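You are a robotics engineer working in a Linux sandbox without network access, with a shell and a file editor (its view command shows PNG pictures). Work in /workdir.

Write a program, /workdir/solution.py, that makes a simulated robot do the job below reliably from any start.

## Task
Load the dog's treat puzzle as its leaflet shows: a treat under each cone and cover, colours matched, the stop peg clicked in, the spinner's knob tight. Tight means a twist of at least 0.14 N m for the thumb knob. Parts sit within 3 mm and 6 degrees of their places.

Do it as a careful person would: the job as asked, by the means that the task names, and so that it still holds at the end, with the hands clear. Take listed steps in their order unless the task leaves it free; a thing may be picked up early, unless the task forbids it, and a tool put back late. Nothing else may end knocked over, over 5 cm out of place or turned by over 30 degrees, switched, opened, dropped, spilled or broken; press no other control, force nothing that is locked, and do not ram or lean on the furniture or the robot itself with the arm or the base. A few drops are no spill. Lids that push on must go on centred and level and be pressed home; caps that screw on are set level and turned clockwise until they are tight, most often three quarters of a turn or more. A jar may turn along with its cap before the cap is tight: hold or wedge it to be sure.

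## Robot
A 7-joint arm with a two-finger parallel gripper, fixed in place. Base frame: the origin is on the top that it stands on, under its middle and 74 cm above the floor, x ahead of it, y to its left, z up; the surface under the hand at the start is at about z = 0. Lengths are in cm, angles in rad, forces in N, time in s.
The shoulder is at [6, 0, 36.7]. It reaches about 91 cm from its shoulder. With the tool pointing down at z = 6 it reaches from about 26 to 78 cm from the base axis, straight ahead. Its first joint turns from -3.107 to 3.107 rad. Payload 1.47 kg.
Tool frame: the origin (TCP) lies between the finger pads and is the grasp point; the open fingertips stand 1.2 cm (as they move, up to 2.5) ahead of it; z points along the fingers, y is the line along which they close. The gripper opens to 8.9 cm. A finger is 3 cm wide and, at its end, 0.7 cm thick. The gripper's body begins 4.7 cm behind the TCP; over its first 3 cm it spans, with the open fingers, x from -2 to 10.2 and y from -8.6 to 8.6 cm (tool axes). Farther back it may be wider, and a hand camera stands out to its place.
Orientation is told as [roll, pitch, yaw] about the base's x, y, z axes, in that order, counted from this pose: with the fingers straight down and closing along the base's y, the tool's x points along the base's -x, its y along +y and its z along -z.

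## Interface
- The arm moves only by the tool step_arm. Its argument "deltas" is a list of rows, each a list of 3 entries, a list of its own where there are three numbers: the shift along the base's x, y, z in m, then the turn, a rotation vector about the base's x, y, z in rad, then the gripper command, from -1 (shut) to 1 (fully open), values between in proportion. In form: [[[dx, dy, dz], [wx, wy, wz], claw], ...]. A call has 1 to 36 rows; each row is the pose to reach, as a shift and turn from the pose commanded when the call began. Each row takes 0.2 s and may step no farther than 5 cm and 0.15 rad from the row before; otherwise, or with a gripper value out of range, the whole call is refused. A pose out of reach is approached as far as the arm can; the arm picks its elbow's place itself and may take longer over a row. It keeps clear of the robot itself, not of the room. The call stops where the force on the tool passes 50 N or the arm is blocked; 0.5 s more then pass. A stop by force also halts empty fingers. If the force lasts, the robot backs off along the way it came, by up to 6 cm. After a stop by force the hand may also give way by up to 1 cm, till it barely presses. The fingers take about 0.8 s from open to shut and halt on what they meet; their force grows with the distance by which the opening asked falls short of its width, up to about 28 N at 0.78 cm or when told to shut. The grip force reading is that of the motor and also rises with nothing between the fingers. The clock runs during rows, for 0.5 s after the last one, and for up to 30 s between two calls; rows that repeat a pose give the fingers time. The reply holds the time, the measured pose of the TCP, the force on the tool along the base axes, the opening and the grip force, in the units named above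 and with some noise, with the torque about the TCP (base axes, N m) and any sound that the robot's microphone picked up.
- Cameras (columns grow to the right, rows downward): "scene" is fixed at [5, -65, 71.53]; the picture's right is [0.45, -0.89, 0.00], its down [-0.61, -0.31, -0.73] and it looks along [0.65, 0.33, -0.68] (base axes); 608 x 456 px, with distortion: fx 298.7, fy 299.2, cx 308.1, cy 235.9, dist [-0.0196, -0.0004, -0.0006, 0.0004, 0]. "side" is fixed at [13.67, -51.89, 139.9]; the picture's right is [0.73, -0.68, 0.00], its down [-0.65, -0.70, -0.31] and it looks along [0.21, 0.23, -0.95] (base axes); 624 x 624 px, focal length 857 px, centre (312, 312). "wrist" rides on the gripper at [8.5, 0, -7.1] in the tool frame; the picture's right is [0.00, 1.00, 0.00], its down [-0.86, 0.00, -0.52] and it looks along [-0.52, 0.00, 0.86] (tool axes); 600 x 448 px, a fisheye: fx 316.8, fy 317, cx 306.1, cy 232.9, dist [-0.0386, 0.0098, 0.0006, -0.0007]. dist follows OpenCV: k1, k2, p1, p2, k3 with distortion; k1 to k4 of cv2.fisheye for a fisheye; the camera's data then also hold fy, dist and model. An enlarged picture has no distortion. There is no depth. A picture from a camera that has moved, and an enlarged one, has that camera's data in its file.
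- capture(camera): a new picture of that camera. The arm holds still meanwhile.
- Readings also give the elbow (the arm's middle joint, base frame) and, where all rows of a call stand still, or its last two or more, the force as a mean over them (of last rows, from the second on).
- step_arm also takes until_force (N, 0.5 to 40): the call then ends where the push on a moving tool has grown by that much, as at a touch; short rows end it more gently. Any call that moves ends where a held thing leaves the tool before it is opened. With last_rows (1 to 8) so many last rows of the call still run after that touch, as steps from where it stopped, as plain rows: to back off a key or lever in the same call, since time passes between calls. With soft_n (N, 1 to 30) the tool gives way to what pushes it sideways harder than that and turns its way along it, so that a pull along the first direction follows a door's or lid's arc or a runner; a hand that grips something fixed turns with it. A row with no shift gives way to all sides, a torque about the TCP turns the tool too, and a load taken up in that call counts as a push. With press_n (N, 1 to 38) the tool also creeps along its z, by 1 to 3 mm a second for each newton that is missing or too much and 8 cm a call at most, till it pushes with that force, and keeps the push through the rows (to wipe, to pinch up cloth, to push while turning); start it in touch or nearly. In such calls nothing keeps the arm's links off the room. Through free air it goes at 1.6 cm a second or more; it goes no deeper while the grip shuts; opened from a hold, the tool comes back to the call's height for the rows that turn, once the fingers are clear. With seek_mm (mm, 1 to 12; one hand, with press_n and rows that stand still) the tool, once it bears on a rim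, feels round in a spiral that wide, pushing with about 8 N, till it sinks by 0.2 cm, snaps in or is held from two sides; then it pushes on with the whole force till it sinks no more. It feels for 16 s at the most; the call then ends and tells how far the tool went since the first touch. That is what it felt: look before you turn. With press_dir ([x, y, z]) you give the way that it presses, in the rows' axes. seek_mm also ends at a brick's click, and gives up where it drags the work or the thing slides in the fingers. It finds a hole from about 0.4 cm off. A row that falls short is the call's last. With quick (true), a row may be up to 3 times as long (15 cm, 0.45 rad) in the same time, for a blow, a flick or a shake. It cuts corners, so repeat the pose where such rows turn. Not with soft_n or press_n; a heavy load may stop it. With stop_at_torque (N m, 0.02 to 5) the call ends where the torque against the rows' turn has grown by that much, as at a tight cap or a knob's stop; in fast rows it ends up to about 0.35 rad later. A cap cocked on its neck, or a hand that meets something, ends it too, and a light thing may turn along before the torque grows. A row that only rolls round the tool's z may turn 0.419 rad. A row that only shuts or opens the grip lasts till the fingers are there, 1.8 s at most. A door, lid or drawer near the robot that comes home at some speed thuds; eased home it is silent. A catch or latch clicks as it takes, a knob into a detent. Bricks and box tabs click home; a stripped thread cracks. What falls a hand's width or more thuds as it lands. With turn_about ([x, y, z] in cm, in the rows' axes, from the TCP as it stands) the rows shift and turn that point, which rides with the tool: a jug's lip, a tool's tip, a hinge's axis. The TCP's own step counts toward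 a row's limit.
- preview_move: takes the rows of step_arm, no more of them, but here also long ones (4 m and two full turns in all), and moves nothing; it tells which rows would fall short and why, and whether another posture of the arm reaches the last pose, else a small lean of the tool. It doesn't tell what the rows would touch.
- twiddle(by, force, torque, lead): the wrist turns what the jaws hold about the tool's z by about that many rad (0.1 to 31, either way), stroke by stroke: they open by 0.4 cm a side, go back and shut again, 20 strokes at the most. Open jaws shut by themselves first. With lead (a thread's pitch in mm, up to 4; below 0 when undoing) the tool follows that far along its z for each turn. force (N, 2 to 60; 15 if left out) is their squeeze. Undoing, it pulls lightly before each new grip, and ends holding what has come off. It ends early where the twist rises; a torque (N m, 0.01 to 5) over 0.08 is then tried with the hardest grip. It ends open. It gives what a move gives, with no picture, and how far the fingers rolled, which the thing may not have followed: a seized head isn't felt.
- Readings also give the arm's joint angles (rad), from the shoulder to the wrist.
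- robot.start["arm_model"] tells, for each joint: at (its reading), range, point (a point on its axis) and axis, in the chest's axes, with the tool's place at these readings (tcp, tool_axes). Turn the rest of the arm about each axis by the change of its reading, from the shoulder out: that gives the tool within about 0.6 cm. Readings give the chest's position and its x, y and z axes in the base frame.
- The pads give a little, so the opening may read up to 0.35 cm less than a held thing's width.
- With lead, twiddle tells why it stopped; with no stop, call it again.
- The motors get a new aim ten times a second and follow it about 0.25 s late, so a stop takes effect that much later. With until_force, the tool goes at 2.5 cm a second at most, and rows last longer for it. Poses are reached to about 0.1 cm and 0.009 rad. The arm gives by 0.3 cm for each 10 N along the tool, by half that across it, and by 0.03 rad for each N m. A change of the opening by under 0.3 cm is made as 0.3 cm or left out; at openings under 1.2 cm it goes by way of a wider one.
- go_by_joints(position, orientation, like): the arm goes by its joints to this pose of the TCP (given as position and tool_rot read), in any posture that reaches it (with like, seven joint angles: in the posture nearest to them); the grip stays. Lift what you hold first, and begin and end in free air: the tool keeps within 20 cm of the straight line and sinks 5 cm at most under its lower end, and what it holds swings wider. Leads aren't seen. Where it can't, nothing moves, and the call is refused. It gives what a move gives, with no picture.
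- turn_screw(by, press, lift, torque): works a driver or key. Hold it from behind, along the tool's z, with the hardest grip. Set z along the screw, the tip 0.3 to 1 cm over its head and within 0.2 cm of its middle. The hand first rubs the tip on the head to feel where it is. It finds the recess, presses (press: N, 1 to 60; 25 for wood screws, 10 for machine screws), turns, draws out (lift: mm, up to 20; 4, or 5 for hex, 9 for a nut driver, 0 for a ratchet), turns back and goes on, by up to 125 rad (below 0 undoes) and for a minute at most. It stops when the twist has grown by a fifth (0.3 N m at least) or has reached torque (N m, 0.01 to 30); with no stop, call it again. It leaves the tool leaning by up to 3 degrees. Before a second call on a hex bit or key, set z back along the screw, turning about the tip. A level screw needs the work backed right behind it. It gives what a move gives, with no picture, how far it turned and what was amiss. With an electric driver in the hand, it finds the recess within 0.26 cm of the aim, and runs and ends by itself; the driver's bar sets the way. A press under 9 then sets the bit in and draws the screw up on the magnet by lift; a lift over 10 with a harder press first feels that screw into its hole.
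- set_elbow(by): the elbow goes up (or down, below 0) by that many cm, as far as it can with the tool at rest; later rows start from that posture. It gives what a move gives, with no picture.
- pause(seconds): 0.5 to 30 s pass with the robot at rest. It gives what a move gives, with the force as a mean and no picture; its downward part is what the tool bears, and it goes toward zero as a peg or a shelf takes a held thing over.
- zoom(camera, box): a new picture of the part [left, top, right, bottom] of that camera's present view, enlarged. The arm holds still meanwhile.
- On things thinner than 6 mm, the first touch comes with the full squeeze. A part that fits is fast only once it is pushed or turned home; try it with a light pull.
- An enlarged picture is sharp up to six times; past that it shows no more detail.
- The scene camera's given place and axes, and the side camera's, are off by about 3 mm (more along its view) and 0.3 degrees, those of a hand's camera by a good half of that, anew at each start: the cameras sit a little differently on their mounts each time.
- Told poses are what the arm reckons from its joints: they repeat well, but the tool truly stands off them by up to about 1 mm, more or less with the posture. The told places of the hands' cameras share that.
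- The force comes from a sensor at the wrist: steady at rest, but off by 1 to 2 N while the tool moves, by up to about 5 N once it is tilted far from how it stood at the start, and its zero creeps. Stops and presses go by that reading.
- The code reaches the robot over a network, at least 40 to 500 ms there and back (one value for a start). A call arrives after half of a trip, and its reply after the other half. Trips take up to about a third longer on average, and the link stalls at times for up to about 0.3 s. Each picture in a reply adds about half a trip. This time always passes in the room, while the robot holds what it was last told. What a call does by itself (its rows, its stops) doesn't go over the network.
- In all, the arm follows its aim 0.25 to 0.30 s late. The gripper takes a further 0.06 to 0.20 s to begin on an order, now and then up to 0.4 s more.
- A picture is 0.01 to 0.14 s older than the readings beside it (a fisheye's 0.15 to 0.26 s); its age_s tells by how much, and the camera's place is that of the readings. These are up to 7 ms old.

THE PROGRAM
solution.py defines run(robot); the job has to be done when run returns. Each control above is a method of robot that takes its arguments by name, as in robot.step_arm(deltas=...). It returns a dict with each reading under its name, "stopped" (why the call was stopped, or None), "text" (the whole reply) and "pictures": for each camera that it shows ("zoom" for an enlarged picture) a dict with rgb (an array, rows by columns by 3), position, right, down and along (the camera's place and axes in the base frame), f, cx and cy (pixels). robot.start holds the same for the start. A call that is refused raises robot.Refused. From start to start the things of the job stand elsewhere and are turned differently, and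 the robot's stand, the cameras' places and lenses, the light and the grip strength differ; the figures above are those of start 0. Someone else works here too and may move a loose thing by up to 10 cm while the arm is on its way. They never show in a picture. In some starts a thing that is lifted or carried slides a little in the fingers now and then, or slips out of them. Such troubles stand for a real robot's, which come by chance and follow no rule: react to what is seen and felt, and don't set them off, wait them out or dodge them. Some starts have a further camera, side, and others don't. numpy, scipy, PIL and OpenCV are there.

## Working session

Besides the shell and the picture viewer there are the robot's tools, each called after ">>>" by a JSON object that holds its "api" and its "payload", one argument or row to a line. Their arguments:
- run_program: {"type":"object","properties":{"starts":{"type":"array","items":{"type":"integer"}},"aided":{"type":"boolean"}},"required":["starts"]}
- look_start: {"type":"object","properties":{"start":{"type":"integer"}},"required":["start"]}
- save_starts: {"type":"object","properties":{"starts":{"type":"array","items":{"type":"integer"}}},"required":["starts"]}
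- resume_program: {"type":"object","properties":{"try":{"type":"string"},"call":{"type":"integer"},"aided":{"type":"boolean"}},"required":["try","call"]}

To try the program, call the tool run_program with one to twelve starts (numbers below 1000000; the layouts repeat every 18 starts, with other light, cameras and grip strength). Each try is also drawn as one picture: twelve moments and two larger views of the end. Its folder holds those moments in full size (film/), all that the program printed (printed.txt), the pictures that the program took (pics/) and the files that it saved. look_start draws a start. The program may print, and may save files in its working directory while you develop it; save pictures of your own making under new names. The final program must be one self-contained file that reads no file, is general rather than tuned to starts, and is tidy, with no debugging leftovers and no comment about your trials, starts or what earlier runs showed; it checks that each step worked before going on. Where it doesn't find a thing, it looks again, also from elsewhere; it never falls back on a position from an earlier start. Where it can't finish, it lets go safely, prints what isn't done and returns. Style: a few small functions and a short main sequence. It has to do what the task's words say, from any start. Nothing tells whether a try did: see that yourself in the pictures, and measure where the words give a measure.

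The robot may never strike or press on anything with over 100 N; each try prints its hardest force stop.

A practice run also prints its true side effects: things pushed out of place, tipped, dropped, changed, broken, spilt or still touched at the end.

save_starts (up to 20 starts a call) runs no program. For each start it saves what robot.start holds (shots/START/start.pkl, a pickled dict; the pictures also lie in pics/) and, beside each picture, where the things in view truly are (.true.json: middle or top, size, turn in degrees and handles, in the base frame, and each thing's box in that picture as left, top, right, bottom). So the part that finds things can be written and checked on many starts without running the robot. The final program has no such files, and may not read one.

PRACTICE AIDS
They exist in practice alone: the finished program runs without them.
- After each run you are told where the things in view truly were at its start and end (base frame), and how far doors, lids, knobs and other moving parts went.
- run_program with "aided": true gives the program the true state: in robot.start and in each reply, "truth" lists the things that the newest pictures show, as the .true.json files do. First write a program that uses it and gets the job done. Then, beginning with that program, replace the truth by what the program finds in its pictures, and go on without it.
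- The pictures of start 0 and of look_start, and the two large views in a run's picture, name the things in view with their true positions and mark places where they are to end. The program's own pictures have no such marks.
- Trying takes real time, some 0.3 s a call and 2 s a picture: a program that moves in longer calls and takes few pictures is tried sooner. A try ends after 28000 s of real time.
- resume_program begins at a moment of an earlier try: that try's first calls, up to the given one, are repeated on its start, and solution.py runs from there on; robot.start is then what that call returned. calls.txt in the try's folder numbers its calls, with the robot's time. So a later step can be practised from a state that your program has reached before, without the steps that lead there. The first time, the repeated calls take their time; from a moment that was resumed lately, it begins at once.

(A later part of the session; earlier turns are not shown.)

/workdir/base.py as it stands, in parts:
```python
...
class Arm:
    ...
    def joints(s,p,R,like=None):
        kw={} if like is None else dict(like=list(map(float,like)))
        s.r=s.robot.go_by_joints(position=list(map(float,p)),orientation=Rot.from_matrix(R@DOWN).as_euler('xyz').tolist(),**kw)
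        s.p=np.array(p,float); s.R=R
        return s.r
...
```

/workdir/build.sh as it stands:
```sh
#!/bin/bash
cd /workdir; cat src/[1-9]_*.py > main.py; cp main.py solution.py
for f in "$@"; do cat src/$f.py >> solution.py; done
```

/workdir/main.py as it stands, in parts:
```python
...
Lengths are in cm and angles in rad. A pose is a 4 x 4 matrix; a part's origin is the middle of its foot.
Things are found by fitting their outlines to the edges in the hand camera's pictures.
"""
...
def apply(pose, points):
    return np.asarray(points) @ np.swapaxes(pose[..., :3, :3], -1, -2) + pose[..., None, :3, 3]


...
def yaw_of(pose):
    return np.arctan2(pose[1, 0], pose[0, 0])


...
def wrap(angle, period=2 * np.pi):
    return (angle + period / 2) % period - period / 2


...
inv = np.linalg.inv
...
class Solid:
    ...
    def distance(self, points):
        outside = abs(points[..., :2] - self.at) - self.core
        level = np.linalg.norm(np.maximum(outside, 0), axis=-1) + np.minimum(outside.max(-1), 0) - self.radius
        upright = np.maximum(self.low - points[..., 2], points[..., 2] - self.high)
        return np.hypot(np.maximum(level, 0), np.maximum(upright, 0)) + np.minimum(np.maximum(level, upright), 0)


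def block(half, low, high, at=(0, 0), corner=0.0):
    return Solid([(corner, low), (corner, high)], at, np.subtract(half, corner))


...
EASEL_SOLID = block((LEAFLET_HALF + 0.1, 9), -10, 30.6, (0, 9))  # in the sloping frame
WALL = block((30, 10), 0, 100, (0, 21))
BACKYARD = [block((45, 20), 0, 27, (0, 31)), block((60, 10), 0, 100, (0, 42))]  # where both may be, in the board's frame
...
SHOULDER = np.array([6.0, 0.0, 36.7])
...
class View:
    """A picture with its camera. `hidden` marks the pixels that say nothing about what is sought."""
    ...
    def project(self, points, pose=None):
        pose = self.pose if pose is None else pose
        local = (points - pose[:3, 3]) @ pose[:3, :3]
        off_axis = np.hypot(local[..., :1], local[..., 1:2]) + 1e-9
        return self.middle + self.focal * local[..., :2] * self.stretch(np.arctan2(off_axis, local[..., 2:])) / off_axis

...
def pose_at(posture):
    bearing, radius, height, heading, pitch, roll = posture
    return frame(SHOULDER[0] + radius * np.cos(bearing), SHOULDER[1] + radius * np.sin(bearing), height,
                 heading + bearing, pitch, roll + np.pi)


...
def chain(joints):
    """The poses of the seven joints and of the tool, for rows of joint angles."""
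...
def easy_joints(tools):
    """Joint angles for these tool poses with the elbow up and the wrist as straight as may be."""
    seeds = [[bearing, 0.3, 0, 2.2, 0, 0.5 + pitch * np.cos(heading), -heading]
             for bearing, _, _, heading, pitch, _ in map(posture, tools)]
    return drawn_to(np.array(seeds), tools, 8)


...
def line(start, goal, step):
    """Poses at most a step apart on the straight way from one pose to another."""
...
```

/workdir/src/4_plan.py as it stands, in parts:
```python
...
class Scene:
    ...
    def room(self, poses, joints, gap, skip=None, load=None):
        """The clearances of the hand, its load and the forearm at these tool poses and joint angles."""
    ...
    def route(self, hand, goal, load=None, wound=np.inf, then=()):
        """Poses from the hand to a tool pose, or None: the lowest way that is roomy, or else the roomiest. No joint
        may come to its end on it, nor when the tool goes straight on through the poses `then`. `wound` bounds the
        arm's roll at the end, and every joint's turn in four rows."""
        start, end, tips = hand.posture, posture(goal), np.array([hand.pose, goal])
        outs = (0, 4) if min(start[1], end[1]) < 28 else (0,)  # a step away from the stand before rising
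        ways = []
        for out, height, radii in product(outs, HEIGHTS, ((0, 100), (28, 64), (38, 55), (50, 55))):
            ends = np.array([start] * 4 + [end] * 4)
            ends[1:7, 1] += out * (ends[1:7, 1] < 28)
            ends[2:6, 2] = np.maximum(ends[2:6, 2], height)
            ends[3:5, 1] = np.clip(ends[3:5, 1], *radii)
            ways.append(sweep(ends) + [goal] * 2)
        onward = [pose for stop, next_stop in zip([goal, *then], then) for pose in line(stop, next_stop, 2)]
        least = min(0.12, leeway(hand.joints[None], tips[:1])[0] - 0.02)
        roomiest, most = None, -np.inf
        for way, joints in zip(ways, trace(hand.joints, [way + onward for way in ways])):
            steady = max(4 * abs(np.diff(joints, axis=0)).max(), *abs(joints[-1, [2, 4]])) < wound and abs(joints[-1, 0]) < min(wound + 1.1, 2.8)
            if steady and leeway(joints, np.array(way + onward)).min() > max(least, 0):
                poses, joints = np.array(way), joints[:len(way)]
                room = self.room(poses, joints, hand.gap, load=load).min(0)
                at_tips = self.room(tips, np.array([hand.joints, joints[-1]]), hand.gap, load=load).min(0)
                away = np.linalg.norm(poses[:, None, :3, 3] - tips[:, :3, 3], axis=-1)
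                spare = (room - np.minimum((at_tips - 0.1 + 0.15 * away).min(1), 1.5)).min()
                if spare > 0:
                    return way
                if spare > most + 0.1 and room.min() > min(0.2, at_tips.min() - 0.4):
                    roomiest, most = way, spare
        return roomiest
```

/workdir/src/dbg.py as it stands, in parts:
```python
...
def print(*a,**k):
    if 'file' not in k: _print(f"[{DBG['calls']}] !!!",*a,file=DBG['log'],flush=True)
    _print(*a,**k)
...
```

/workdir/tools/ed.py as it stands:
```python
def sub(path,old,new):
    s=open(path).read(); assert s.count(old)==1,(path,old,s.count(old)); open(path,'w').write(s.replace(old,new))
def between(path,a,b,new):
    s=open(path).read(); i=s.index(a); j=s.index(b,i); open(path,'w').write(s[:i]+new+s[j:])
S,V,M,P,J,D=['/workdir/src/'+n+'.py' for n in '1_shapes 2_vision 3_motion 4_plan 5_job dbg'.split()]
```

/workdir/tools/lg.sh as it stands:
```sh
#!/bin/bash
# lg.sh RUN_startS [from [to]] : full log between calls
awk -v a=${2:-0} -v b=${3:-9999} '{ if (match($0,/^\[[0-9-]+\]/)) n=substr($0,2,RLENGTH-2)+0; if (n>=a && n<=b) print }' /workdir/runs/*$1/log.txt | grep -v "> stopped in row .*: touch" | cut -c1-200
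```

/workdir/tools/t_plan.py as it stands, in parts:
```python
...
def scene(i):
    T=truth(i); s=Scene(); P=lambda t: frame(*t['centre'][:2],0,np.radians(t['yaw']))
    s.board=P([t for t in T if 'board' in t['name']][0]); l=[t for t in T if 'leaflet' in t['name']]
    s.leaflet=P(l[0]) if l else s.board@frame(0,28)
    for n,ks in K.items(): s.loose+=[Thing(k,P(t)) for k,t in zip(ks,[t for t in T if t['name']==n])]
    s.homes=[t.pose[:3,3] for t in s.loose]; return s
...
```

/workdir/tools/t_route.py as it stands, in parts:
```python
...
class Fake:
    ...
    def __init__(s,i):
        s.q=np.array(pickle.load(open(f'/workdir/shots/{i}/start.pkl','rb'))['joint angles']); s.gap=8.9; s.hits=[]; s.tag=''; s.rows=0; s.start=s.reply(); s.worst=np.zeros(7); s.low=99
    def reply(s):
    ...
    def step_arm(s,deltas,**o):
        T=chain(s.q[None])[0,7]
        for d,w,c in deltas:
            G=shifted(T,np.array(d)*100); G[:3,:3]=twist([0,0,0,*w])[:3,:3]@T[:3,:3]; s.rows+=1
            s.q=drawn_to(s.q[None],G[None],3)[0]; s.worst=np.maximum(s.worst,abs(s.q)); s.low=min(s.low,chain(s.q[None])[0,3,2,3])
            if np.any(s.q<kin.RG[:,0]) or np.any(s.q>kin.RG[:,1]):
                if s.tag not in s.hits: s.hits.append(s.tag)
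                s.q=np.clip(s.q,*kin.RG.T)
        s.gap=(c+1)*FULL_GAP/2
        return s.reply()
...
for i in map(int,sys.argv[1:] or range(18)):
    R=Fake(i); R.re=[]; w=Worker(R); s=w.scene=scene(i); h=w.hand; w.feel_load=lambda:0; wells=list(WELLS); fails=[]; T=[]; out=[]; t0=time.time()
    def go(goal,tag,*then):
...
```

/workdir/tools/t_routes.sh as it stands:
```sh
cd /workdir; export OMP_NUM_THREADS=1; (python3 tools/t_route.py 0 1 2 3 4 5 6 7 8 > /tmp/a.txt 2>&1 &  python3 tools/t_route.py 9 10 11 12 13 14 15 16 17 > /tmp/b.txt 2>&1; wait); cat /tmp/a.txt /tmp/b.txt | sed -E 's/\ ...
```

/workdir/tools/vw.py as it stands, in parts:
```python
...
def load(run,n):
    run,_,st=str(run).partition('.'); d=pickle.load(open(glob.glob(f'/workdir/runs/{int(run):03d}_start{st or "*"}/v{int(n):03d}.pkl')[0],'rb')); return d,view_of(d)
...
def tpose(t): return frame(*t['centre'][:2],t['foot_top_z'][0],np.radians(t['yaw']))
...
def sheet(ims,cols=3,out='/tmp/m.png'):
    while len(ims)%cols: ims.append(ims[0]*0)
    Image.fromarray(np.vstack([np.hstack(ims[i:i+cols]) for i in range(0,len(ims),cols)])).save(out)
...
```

```bash
cd /workdir; export PYTHONPATH=tools:$PYTHONPATH; cat tools/t_plan.py | head -30; cat > /tmp/t.py <<'EOF'
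from vw import *
from t_plan import scene
ims=[]
for i in range(18):
    st=pickle.load(open(f'/workdir/shots/{i}/start.pkl','rb')); v=View(st['pictures']['scene']); s=scene(i)
    k=1.6; xs=np.arange(-100,100,1/k); ys=np.arange(55,-75,-1/k); X,Y=np.meshgrid(xs,ys); P=apply(s.leaflet,np.stack([X,Y,0*X],-1).reshape(-1,3))
    px=v.project(P).reshape(*X.shape,2).astype(np.float32); im=cv2.remap((255*(v.picture['rgb']/255)**.7).astype(np.uint8),px,None,cv2.INTER_LINEAR)
    def pt(p): return (int((p[0]+100)*k),int((55-p[1])*k))
    cv2.line(im,pt((-30,11)),pt((30,11)),(255,0,0),1); sh=apply(inv(s.leaflet),SHOULDER)[0]; cv2.circle(im,pt(sh),int(29*k),(0,255,0),1); cv2.circle(im,pt(sh),2,(0,255,0),-1)
    cv2.putText(im,f'{i} {np.degrees(wrap(yaw_of(s.board)-yaw_of(s.leaflet))):.0f}',(4,16),0,.55,(255,0,255),2); ims.append(im)
    print(i,sh[:2],apply(inv(s.board),s.leaflet[:3,3])[0][:2],np.degrees([yaw_of(s.board),yaw_of(s.leaflet)]))
sheet(ims,4)
EOF
python3 /tmp/t.py
```

```text
import sys,pickle,time; sys.path[:0]=['/workdir','/workdir/tools']
from main import *; from lay import truth
np.set_printoptions(precision=2,suppress=True,linewidth=170)
K={'liver treat':[TREAT]*5,'sliding cover':COVERS,'stop peg':[PEG],'wooden cone':CONES,'bone spinner':[BONE],'thumb knob':[KNOB]}
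def scene(i):
    T=truth(i); s=Scene(); P=lambda t: frame(*t['centre'][:2],0,np.radians(t['yaw']))
    s.board=P([t for t in T if 'board' in t['name']][0]); l=[t for t in T if 'leaflet' in t['name']]
    s.leaflet=P(l[0]) if l else s.board@frame(0,28)
    for n,ks in K.items(): s.loose+=[Thing(k,P(t)) for k,t in zip(ks,[t for t in T if t['name']==n])]
    s.homes=[t.pose[:3,3] for t in s.loose]; return s
def desc(g): return '--' if g is None else f'{-np.degrees(posture(g)[4]):.0f}/{posture(g)[3]:.1f}'
if __name__=='__main__':
  for i in map(int,sys.argv[1:] or range(18)):
    s=scene(i); out=[]; t0=time.time(); wells=[*SLOTS.values(),*RINGS.values()]
    for th in sorted(s.loose,key=lambda t:KINDS.index(t.kind)):
        k=th.kind; steep=1
        if k is TREAT: w=wells.pop(0); stops=[frame(*w,z) for z in (2.5,2.9,3.4,4,4.7)]
        elif k in COVERS: stops=[frame(*MOUTH,BOARD_TOP)]
        elif k is PEG: stops=[frame(*PEG_HOLE,1.6)]
        elif k in CONES: stops=[frame(*RINGS[k.colour],2.8)]
        elif k is BONE: stops=[frame(*POST,2.8)]
        else: stops=[frame(*POST,4.4)]; steep=0
        places=(s.board@np.array(stops)[:,None]@k.turns).reshape(-1,4,4)
        g=s.grasp(th,places,steep); st=desc(g)
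        if g is None:
            g=s.any_grasp(th); st='S'+desc(g)
            if g is not None:
                s.loose.remove(th); L=Thing(k,inv(g)@th.pose); r=s.rest(L); th.pose=r@L.pose; s.loose.append(th); st+=f'>t{np.degrees(tilt_of(th.pose)):.0f}z{th.pose[2,3]:.1f}>'+desc(s.grasp(th,places,steep))
        out.append(k.colour[:3]+':'+st); s.loose.remove(th)
        if k in COVERS:
0 [-26.36 -51.26] [-9.2  28.48] [-46. -53.]
1 [-51.43 -47.03] [ 7.32 30.13] [-97.   -92.64]
2 [-40.24 -57.86] [11.18 28.69] [11. -8.]
3 [-56.59 -49.08] [12.5  27.81] [-42. -44.]
4 [-42.45 -56.81] [-0.86 26.44] [-53. -50.]
5 [ 28.14 -60.66] [-11.46  32.55] [-144. -119.]
6 [-43.14 -52.5 ] [-1.25 26.74] [-41. -44.]
7 [-48.64 -47.45] [-2.87 32.96] [-53.   -42.07]
8 [-41.39 -49.09] [-10.17  35.4 ] [-46. -37.]
9 [41.45 -5.7 ] [-0.86 25.47] [142. 133.]
10 [ 29.49 -21.51] [12.7  30.91] [177. 175.]
11 [39.31 -9.28] [-9.93 25.4 ] [119. 138.]
12 [-44.05 -68.11] [ 9.7  40.52] [-48.   -56.32]
13 [-34.7 -44.3] [-13.32  29.45] [-95. -82.]
14 [ 10.69 -51.97] [ 9.05 30.  ] [-88. -96.]
15 [-29.08 -51.82] [-10.38  24.22] [-46.   -50.63]
16 [ 11.06 -48.  ] [14.76 25.18] [-78. -89.]
17 [-38.72 -50.11] [-11.39  32.77] [-46.   -41.79]
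```

View /tmp/m.png

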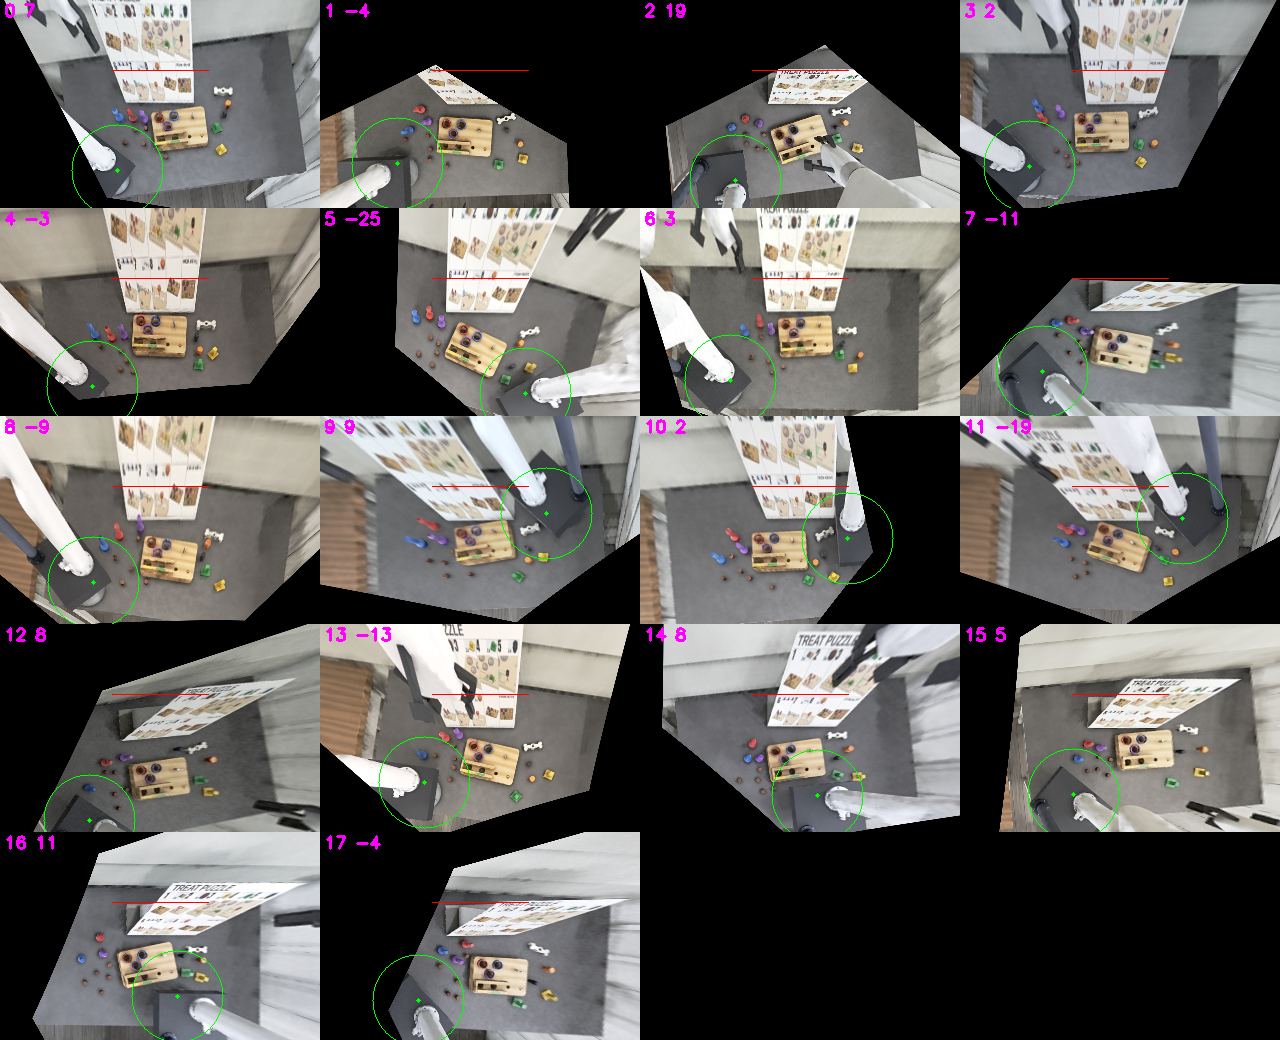

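```bash
cd /workdir; export PYTHONPATH=tools:$PYTHONPATH; cat > /tmp/e.py <<'EOF'
from ed import *
sub(P,'''                at_tips = self.room(tips, np.array([hand.joints, joints[-1]]), hand.gap, load=load).min(0)
''','')
sub(P,'''        roomiest, most = None, -np.inf
''','''        at_tips = self.room(tips, np.vstack([hand.joints, easy_joints(tips[1:])]), hand.gap, load=load).min(0)
        roomiest, most = None, -np.inf
''')
sub(S,"WALL = block((30, 10), 0, 100, (0, 21))","WALL = block((55, 10), 0, 100, (0, 21))")
T='/workdir/tools/t_route.py'
sub(T,"s.low=min(s.low,chain(s.q[None])[0,3,2,3])","s.low=min(s.low,WALL.distance(apply(inv(s.leaf),chain(s.q[None])[0,3:5,:3,3])).min())")
sub(T,"h=w.hand;","h=w.hand; R.leaf=s.leaflet;")
EOF
python3 /tmp/e.py; ./build.sh; sed -n '/def route/,$p' src/4_plan.py; for a in "27 150 164" "34 103 130" "35 130 160"; do set -- $a; echo == $1; awk -v a=$2 -v b=$3 '{ if (match($0,/^\[[0-9-]+\]/)) n=substr($0,2,RLENGTH-2)+0; if (n>=a && n<=b) print }' runs/047_start$1/log.txt | cut -c1-150; done
```

```text
    def route(self, hand, goal, load=None, wound=np.inf, then=()):
        """Poses from the hand to a tool pose, or None: the lowest way that is roomy, or else the roomiest. No joint
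        may come to its end on it, nor when the tool goes straight on through the poses `then`. `wound` bounds the
        arm's roll at the end, and every joint's turn in four rows."""
        start, end, tips = hand.posture, posture(goal), np.array([hand.pose, goal])
        outs = (0, 4) if min(start[1], end[1]) < 28 else (0,)  # a step away from the stand before rising
        ways = []
        for out, height, radii in product(outs, HEIGHTS, ((0, 100), (28, 64), (38, 55), (50, 55))):
            ends = np.array([start] * 4 + [end] * 4)
            ends[1:7, 1] += out * (ends[1:7, 1] < 28)
            ends[2:6, 2] = np.maximum(ends[2:6, 2], height)
            ends[3:5, 1] = np.clip(ends[3:5, 1], *radii)
            ways.append(sweep(ends) + [goal] * 2)
        onward = [pose for stop, next_stop in zip([goal, *then], then) for pose in line(stop, next_stop, 2)]
        least = min(0.12, leeway(hand.joints[None], tips[:1])[0] - 0.02)
        at_tips = self.room(tips, np.vstack([hand.joints, easy_joints(tips[1:])]), hand.gap, load=load).min(0)
        roomiest, most = None, -np.inf
        for way, joints in zip(ways, trace(hand.joints, [way + onward for way in ways])):
            steady = max(4 * abs(np.diff(joints, axis=0)).max(), *abs(joints[-1, [2, 4]])) < wound and abs(joints[-1, 0]) < min(wound + 1.1, 2.8)
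            if steady and leeway(joints, np.array(way + onward)).min() > max(least, 0):
                poses, joints = np.array(way), joints[:len(way)]
                room = self.room(poses, joints, hand.gap, load=load).min(0)
                away = np.linalg.norm(poses[:, None, :3, 3] - tips[:, :3, 3], axis=-1)
                spare = (room - np.minimum((at_tips - 0.1 + 0.15 * away).min(1), 1.5)).min()
                if spare > 0:
                    return way
                if spare > most + 0.1 and room.min() > min(0.2, at_tips.min() - 0.4):
                    roomiest, most = way, spare
        return roomiest
== 27
[150]   > stopped in row 11: touch F [0.0, 0.2, 1.3] M [-0.04, -0.02, 0.01] gap 2.2
[150] lower: 0.01 (tool z 7.1)
[155] measure: yellow cover  (n133 s1.00 e0.025) err [ 0.14 -0.03 -0.01] yaw -0.1
[164] check_board: True (n259 s0.84 e0.045) err [0.13 0.01] 0.1
[164] measure: yellow cover  (n20 s1.00 e0.010) err [ 0.09 -0.02 -0.  ] yaw 0.3
[164] confirm TROUBLE the yellow cover is not in its place (n20 s1.00 e0.010)
[164] !!! Trouble: the yellow cover is not in its place.
== 34
[104]   > stopped in row 11: touch F [0.2, -0.4, 0.4] M [0.06, 0.01, -0.02] gap 2.2
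[104] lower: 0.01 (tool z 7.2)
[109] measure: yellow cover  (n148 s1.00 e0.026) err [-0.04  0.11 -0.01] yaw 0.9
[118] check_board: True (n548 s0.93 e0.044) err [0.09 0.16] 0.3
[118] measure: yellow cover  (n21 s1.00 e0.010) err [ 0.12  0.19 -0.  ] yaw 0.1
[118] confirm TROUBLE the yellow cover is not in its place (n21 s1.00 e0.010)
[118] !!! Trouble: the yellow cover is not in its place.
[121] measure: yellow cover  (n18 s1.00 e0.010) err [ 0.13  0.18 -0.  ] yaw 1.2
[129] check_board: True (n545 s0.92 e0.042) err [0.06 0.18] 0.3
[129] measure: yellow cover  (n20 s1.00 e0.014) err [ 0.02  0.22 -0.  ] yaw 0.2
[129] confirm: seen [-0.13  0.  ] RESULT yellow cover [-0.05 -0.04  0.01] yaw 0 tilt 0 t=312.8
== 35
[130] check_board: True (n208 s0.78 e0.071) err [-0.02  0.2 ] 0.5
[132]   > stopped in row 11: touch F [0.2, -0.2, 0.3] M [-0.03, 0.01, -0.01] gap 2.2
[132] lower: 0.00 (tool z 7.2)
[137] measure: yellow cover  (n132 s1.00 e0.020) err [ 0.03 -0.03 -0.  ] yaw -0.2
[146] check_board: True (n493 s0.98 e0.034) err [ 0.04 -0.02] 0.6
[146] measure: yellow cover  (n20 s1.00 e0.011) err [-0.04  0.02 -0.  ] yaw 0.2
[146] confirm TROUBLE the yellow cover is not in its place (n20 s1.00 e0.011)
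[146] !!! Trouble: the yellow cover is not in its place.
[149] measure: yellow cover  (n17 s1.00 e0.010) err [-0.04  0.02 -0.  ] yaw 1.2
[158] check_board: True (n304 s0.87 e0.045) err [0.12 0.02] 0.5
[158] measure: yellow cover  (n19 s1.00 e0.012) err [ 0.03 -0.01 -0.  ] yaw -1.5
[158] confirm: seen [-0.01  0.  ] RESULT yellow cover [ 0.08 -0.01  0.01] yaw 1 tilt 0 t=319.1
[160] check_board: True (n257 s0.89 e0.047) err [0.07 0.03] 0.4
[160] measure: treat  (n47 s0.90 e0.056) err [ 0.08 -0.03  0.  ]
[160] confirm: seen [ 0.08 -0.1 ] RESULT treat [ 0.07 -0.08 -0.  ] yaw 0 tilt 0 t=321.0
```

```bash
cd /workdir; export PYTHONPATH=tools:$PYTHONPATH; time bash tools/t_routes.sh
```

```text
0 15s max 0.6 rows 1150 low 21 [1.81 1.37 1.34 2.4 ] R 2 [] HITS [] FAILS []
1 13s max 0.4 rows 1095 low 19 [2.6  1.37 1.04 2.55] R 1 ['yellow look'] HITS [] FAILS []
2 15s max 0.8 rows 1207 low 20 [2.08 1.42 1.18 2.58] R 2 [] HITS [] FAILS []
3 15s max 1.9 rows 1142 low 27 [1.82 1.34 1.16 2.49] R 1 ['survey'] HITS [] FAILS []
4 13s max 0.4 rows 1053 low 28 [1.64 1.39 0.95 2.36] R 2 [] HITS [] FAILS []
5 12s max 1.0 rows 1043 low 30 [1.79 1.33 1.11 2.75] R 2 [] HITS [] FAILS []
6 13s max 0.4 rows 1134 low 25 [1.85 1.27 1.14 2.38] R 1 [] HITS [] FAILS []
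7 13s max 0.4 rows 1185 low 24 [1.96 1.55 1.19 2.55] R 1 [] HITS [] FAILS []
8 13s max 0.5 rows 1127 low 24 [1.47 1.25 0.94 2.47] R 2 [] HITS [] FAILS []
9 13s max 0.8 rows 1029 low 10 [1.86 1.43 1.25 2.6 ] R 2 [] HITS [] FAILS []
10 14s max 1.1 rows 1051 low 10 [1.97 1.25 1.09 2.52] R 3 ['brown look'] HITS [] FAILS []
11 13s max 0.7 rows 1034 low 10 [1.76 1.66 1.   2.47] R 2 [] HITS [] FAILS []
12 12s max 0.4 rows 1144 low 30 [1.53 1.38 1.17 2.59] R 1 [] HITS [] FAILS []
13 13s max 1.0 rows 1093 low 25 [1.99 1.28 1.02 2.6 ] R 1 [] HITS [] FAILS []
14 15s max 0.8 rows 1143 low 30 [1.55 1.13 1.2  2.77] R 1 [] HITS [] FAILS []
15 13s max 0.3 rows 1115 low 25 [1.47 1.2  1.32 2.56] R 1 [] HITS [] FAILS []
16 14s max 0.4 rows 1084 low 25 [2.44 1.16 1.22 2.73] R 0 [] HITS [] FAILS []
17 15s max 0.4 rows 1066 low 30 [1.79 1.07 1.24 2.54] R 1 [] HITS [] FAILS []
real	2m2.641s
user	3m59.694s
sys	0m2.708s
```

```bash
cd /workdir; export PYTHONPATH=tools:$PYTHONPATH; cat > /tmp/t.py <<'EOF'
from vw import *
import re
for st,ns in (('27',(155,164,176)),('34',(109,118,129)),('35',(137,146,158))):
    for n in ns:
        d,v=load('47.'+st,n); b=[t for t in d['truth'] if 'board' in t['name']][0]; B=tpose(b)
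        c=[apply(inv(B),t['centre'])[0] for t in d['truth'] if 'cover' in t['name']]; c=min(c,key=lambda p:abs(p[1]+6.2)+abs(p[0])/5)
        print(st,n,b['centre'],b['yaw'],c,'tool',apply(inv(d['board']),d['tool'][:3,3])[0])
    Q=[l.split() for l in open(f'/workdir/runs/047_start{st}/q.txt')]; d,v=load('47.'+st,ns[0])
    for q in Q:
        if ns[0]-2<=int(q[0])<ns[1]:
            P=pose_at(np.array(q[2:8],float)); print('   ',q[0],q[1],np.array(q[2:8],float))
EOF
python3 /tmp/t.py; grep -h "RESULT .* cover" runs/04[67]*/log.txt | sed -E 's/.*seen //; s/RESULT//; s/tilt.*//' | sort -k3,3 | awk '{print}' | grep -E "yellow" | head -50
```

```text
27 155 [46.2, -16.4, 2.8] 143.0 [ 7.27 -6.16  4.4 ] tool [ 7.35 -6.19 14.08]
27 164 [46.2, -16.4, 2.8] 143.0 [-11.81  -6.27   4.4 ] tool [-11.28  -2.82  13.93]
27 176 [46.2, -16.4, 2.8] 143.0 [-11.53  -6.31   4.4 ] tool [-9.4  -8.82 14.  ]
    153 339.2 [-0.18 38.86 12.19  1.11  0.01 -0.  ]
    154 340.6 [-0.18 38.78 14.08  1.11 -0.01  0.  ]
    156 342.2 [-0.18 38.85 11.63  1.11  0.    0.  ]
    157 345.1 [-0.19 38.95  7.09  1.11  0.01 -0.  ]
    158 346.2 [-0.19 38.95  7.09  1.11  0.01 -0.  ]
    159 354.2 [-0.33 55.22  7.06  1.25  0.01 -0.  ]
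    160 355.7 [-0.33 56.74  7.12  1.26  0.01 -0.  ]
    161 357.1 [-0.33 56.73  7.12  1.26  0.01 -0.  ]
    162 358.8 [-0.33 56.69 12.15  1.26  0.01 -0.  ]
    163 361.0 [-0.39 55.17 13.93  1.26 -0.53 -0.  ]
34 109 [26.1, 21.1, 2.8] -78.0 [ 7.2  -6.03  4.4 ] tool [ 7.3  -5.15 13.98]
34 118 [26.1, 21.1, 2.8] -78.0 [-11.67  -6.31   4.4 ] tool [-13.53  -8.94  14.09]
34 129 [26.1, 21.1, 2.8] -78.0 [-11.55  -6.24   4.4 ] tool [-13.48  -8.95  14.03]
    107 265.3 [ 0.68 20.36 12.13 -0.47  0.38 -0.  ]
    108 267.3 [ 0.66 21.12 13.98 -0.44  0.26  0.  ]
    110 269.8 [ 0.68 20.88 11.56 -0.46  0.27  0.  ]
    111 273.0 [ 0.69 20.5   7.11 -0.46  0.26 -0.  ]
    112 274.9 [ 0.68 20.44  7.11 -0.46  0.26 -0.  ]
    113 283.3 [ 1.2  32.74  7.05 -0.98  0.26 -0.  ]
    114 285.0 [ 1.21 33.6   7.17 -1.    0.26 -0.  ]
    115 286.5 [ 1.21 33.59  7.16 -1.    0.26 -0.  ]
    116 288.5 [ 1.21 33.49 12.12 -1.    0.26 -0.  ]
    117 291.8 [ 1.32 33.63 14.09 -1.7  -0.53  0.  ]
35 137 [52.6, -19.4, 2.8] -46.0 [ 7.25 -6.03  4.4 ] tool [ 7.39 -6.21 14.2 ]
35 146 [52.6, -19.4, 2.8] -46.0 [-11.63  -6.29   4.4 ] tool [-10.18  -9.33  14.02]
35 158 [52.6, -19.4, 2.8] -46.0 [-11.42  -6.21   4.4 ] tool [-12.59  -3.03  13.98]
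    135 276.8 [-0.55 55.6  12.2  -0.24  0.52  0.01]
    136 280.7 [-0.55 55.41 14.2   1.32  0.   -0.01]
    138 282.1 [-0.55 55.42 11.54  1.33 -0.    0.  ]
    139 284.6 [-0.55 55.44  7.11  1.33 -0.    0.  ]
    140 285.6 [-0.55 55.45  7.11  1.33  0.01  0.  ]
    141 293.4 [-0.43 38.46  7.13  1.22  0.01  0.  ]
    142 294.8 [-0.42 37.1   7.17  1.2   0.01  0.  ]
    143 296.0 [-0.42 37.1   7.16  1.2   0.01  0.  ]
    144 297.6 [-0.42 37.1  12.12  1.2   0.    0.  ]
    145 299.8 [-0.51 37.64 14.02  1.69 -0.52  0.  ]
[-0.01  0.  ]  yellow cover [ 0.08 -0.01  0.01] yaw 1 
[-0.01 -0.  ]  yellow cover [ 0.08 -0.01  0.01] yaw 1 
[-0.02 -0.  ]  yellow cover [ 0.   -0.08  0.01] yaw 1 
[-0.02 -0.  ]  yellow cover [ 0.04 -0.03  0.01] yaw 1 
[-0.02 -0.  ]  yellow cover [-0.03  0.04  0.01] yaw 0 
[-0.03 -0.  ]  yellow cover [ 0.01 -0.08  0.01] yaw 0 
[-0.03 -0.  ]  yellow cover [ 0.03 -0.05  0.01] yaw 0 
[-0.03 -0.  ]  yellow cover [ 0.04 -0.03  0.01] yaw 1 
[-0.05 -0.  ]  yellow cover [ 0.01 -0.08  0.01] yaw 0 
[-0.05 -0.  ]  yellow cover [ 0.03 -0.05  0.01] yaw 0 
[-0.06 -0.  ]  yellow cover [-0.02 -0.05  0.01] yaw 1 
[-0.06 -0.  ]  yellow cover [-0.06 -0.01  0.01] yaw 1 
[-0.08  0.  ]  yellow cover [-0.03 -0.11  0.01] yaw 0 
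[-0.08  0.  ]  yellow cover [-0.03 -0.11  0.01] yaw 0 
[-0.11  0.  ]  yellow cover [-0.03 -0.11  0.01] yaw 0 
[-0.11  0.  ]  yellow cover [-0.1  -0.    0.01] yaw 0 
[-0.11 -0.  ]  yellow cover [ 0.01 -0.08  0.01] yaw 0 
[-0.12  0.  ]  yellow cover [ 0.01 -0.08  0.01] yaw 0 
[-0.12 -0.  ]  yellow cover [-0.03 -0.11  0.01] yaw 0 
[-0.13  0.  ]  yellow cover [-0.05 -0.04  0.01] yaw 0 
[-0.13  0.  ]  yellow cover [-0.11 -0.1   0.01] yaw 1 
[-0.13  0.  ]  yellow cover [-0.13  0.07  0.01] yaw 0 
[-0.13 -0.  ]  yellow cover [-0.09 -0.11  0.01] yaw 0 
[-0.15  0.  ]  yellow cover [-0.03 -0.1   0.01] yaw 1 
[-0.15  0.  ]  yellow cover [-0.05 -0.04  0.01] yaw 0 
[-0.15  0.  ]  yellow cover [-0.13  0.07  0.01] yaw 0 
[-0.16  0.  ]  yellow cover [-0.13  0.06  0.01] yaw -1 
[-0.17  0.  ]  yellow cover [-0.1  -0.08  0.01] yaw -1 
[0.02 0.  ]  yellow cover [ 0.   -0.08  0.01] yaw 1 
[0.02 0.  ]  yellow cover [-0.    0.    0.01] yaw 0 
[0.03 0.  ]  yellow cover [ 0.01 -0.08  0.01] yaw 1 
[0.07 0.  ]  yellow cover [ 0.1  -0.05  0.01] yaw 1 
[0.08 0.  ]  yellow cover [0.06 0.07 0.01] yaw 0 
[0.11 0.  ]  yellow cover [ 0.1  -0.05  0.01] yaw 1 
[0.13 0.  ]  yellow cover [ 0.1  -0.05  0.01] yaw 1 
[-0.18 -0.01]  yellow cover [-0.19 -0.14  0.01] yaw 1 
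[0. 0.]  yellow cover [ 0.01 -0.08  0.01] yaw 0 
[0. 0.]  yellow cover [-0.12  0.05  0.01] yaw 0 
[ 0.01 -0.  ]  yellow cover [-0.    0.    0.01] yaw 0 
[ 0.04 -0.  ]  yellow cover [0.02 0.08 0.  ] yaw 0 
[ 0.11 -0.  ]  yellow cover [0.02 0.08 0.  ] yaw 0 
[ 0.13 -0.  ]  yellow cover [ 0.1  -0.05  0.01] yaw 1 
[-0.1 -0. ]  yellow cover [-0.06 -0.15  0.01] yaw 1 
[-0.1 -0. ]  yellow cover [-0.09 -0.11  0.01] yaw 1 
[-0.1 -0. ]  yellow cover [-0.13 -0.09  0.01] yaw 1 
[-0.2  0. ]  yellow cover [-0.19 -0.14  0.01] yaw 1 
```

```bash
cd /workdir; for c in yellow green; do for d in runs/04[67]*; do grep -m1 -E "RESULT $c cover|TROUBLE the $c cover" $d/log.txt | sed -E 's/.*seen \[ *([-0-9.]+) .*cover \[ *([-0-9.]+) .*/\1 \2/; s/.*TROUBLE.*/-0.25 -0.2/'; done | awk -v c=$c '{a+=$1;b+=$2;aa+=$1*$1;bb+=$2*$2;n++; printf "%s/%s ",$1,$2} END{print "\n",c,a/n,sqrt(aa/n-a*a/n/n),b/n,sqrt(bb/n-b*b/n/n)}'; done; bash tools/lg.sh 047_start27 345 375 | cut -c1-150; bash tools/lg.sh 047_start29 150 182 | cut -c1-130
```

```text
-0.1/-0.06 -0.06/-0.02 0.04/0.02 0.08/0.06 -0.03/0.03 -0.16/-0.13 0.02/0. -0.15/-0.13 -0.12/0.01 -0.25/-0.2 -0.1/-0.09 -0.03/0.04 0.01/-0. -0.2/-0.19 -0.15/-0.03 -0.05/0.01 -0.25/-0.2 -0.25/-0.2 
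 yellow -0.0972222 0.0996553 -0.06 0.0896908
0.13/0.15 0.02/0.14 0.07/-0.04 0.04/-0.01 0.07/0.09 -0.16/-0.25 0.04/0.08 -0.07/-0.05 0.01/0. -0.15/-0.17 -0.08/0.02 -0.08/0.01 0.04/0.07 -0.02/-0.07 -0.04/0.08 0.19/0.14 -0.16/-0.16 0.08/0.07 
 green -0.00388889 0.0965021 0.00555556 0.110163
[346] check_board: True (n75 s1.00 e0.015) err [ 0.1  -0.09] 0.1
[348] lower: 1.03 (tool z 5.8)
[349] push: 6 at [ 37.03 -15.02   6.58] F [0.0, -0.2, 0.2]
[350] push: 6 at [ 37.01 -14.99   6.36] F [-0.5, 0.5, 0.1]
[351] push: 6 at [ 37.02 -15.04   6.16] F [-0.3, 0.7, 0.4]
[352] push: 6 at [ 37.02 -14.99   5.92] F [1.0, -1.2, 0.1]
[353] push: 6 at [ 37.04 -14.98   5.81] F [-1.7, 1.2, 7.7]
[354] push: 6 at [ 37.04 -14.98   5.81] F [-1.5, 1.0, 7.2]
[355] push: 6 at [ 37.02 -15.     5.81] F [0.5, 1.1, 3.7]
[356] push: 6 at [ 37.02 -14.99   5.81] F [-0.5, -0.3, 6.2]
[357] push: 2 at [ 37.02 -15.     5.81] F [-0.3, 0.2, 0.9]
[357] insert: IN at [ 0.12  0.01 -0.03]
[361] check_board: True (n191 s0.97 e0.029) err [ 0.15 -0.12] 0.4
[361] measure: spinner  (n134 s0.99 e0.039) err [ 0.08 -0.05  0.02] yaw -0.2
[361] confirm TROUBLE the spinner is not in its place (n134 s0.99 e0.039)
[361] !!! Trouble: the spinner is not in its place.
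[366] poke: POKE from [ 31.12 -15.19   3.62] by [ 0.43  0.65 -0.  ] ended [0.44 0.57]
[368] check_board: True (n225 s0.95 e0.036) err [ 0.18 -0.13] 0.4
[368] measure: spinner  (n150 s1.00 e0.030) err [ 0.09 -0.05  0.02] yaw -0.6
[368] confirm: seen [ 0.06 -0.12] RESULT spinner [-0.09 -0.04 -0.02] yaw 2 tilt 0 t=740.6
[371] check_board: True (n216 s0.94 e0.048) err [ 0.14 -0.  ] 0.1
[371] measure: yellow cover  (n20 s1.00 e0.017) err [ 0.13 -0.1  -0.  ] yaw -0.0
[371] confirm: seen [-0.08  0.  ] RESULT yellow cover [-0.03 -0.11  0.01] yaw 0 tilt 0 t=750.5
[374] check_board: True (n264 s0.97 e0.035) err [ 0.09 -0.1 ] 0.3
[374] measure: green cover  (n34 s1.00 e0.023) err [ 0.03 -0.11 -0.  ] yaw 0.4
[374] confirm: seen [-0.16 -0.01] RESULT green cover [-0.17 -0.07  0.01] yaw 0 tilt 0 t=757.8
[151] check_board: True (n291 s0.98 e0.039) err [0.03 0.07] 1.2
[153] lower: 1.07 (tool z 5.8)
[154] push: 6 at [49.28 -4.56  6.73] F [0.0, -0.8, 2.9]
[155] push: 6 at [49.27 -4.54  6.66] F [-0.9, -0.3, 4.9]
[156] push: 6 at [49.27 -4.54  6.66] F [-0.8, -0.4, 4.9]
[157] push: 6 at [49.28 -4.54  6.64] F [-1.4, -0.2, 6.2]
[158] push: 6 at [49.26 -4.55  6.64] F [-0.2, 0.2, 5.8]
[159] push: 2 at [49.26 -4.54  6.64] F [1.0, 0.1, 3.1]
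[159] insert: IN at [ 0.03 -0.05  0.86]
[160] push: 6 at [49.26 -4.55  6.64] F [0.1, 0.3, 5.6]
[161] push: 9 at [49.3  -4.56  6.58] F [-1.1, 0.4, 8.2]
[162] push: 12 at [49.3  -4.56  6.53] F [-2.0, 0.6, 10.7]
[163] push: 15 at [49.26 -4.55  6.31] F [-2.6, 0.9, 11.4]
[164] push: 18 at [49.26 -4.56  6.28] F [-3.7, 1.5, 17.4]
[165] push: 21 at [49.25 -4.56  6.24] F [-2.5, 0.8, 18.4]
[166] push: 24 at [49.26 -4.57  6.2 ] F [-4.4, 1.0, 23.8]
[167] push: 27 at [49.24 -4.56  6.18] F [-4.0, 1.2, 26.0]
[168] push: 30 at [49.25 -4.55  6.1 ] F [-2.7, 0.5, 28.3]
[169] push: 33 at [49.24 -4.54  5.98] F [-1.9, 0.7, 29.1]
[170] push: 36 at [49.27 -4.51  5.77] F [-1.4, 1.0, 30.3]
[171] push: 22 at [49.26 -4.51  5.76] F [1.4, 0.4, 22.9]
[172] push: 14 at [49.25 -4.5   5.76] F [5.7, -0.3, 12.2]
[173] push: 4 at [49.26 -4.5   5.77] F [5.0, 0.2, 6.6]
[174] push: 1 at [49.27 -4.5   5.81] F [5.4, -0.2, 3.1]
[176] !!! Trouble: the stop peg has not clicked in.
[178] check_board: True (n389 s0.91 e0.049) err [-0.03 -0.05] 1.3
[178] measure: stop peg  (n56 s1.00 e0.020) err [ 0.08  0.07 -0.48] TILT 4
```

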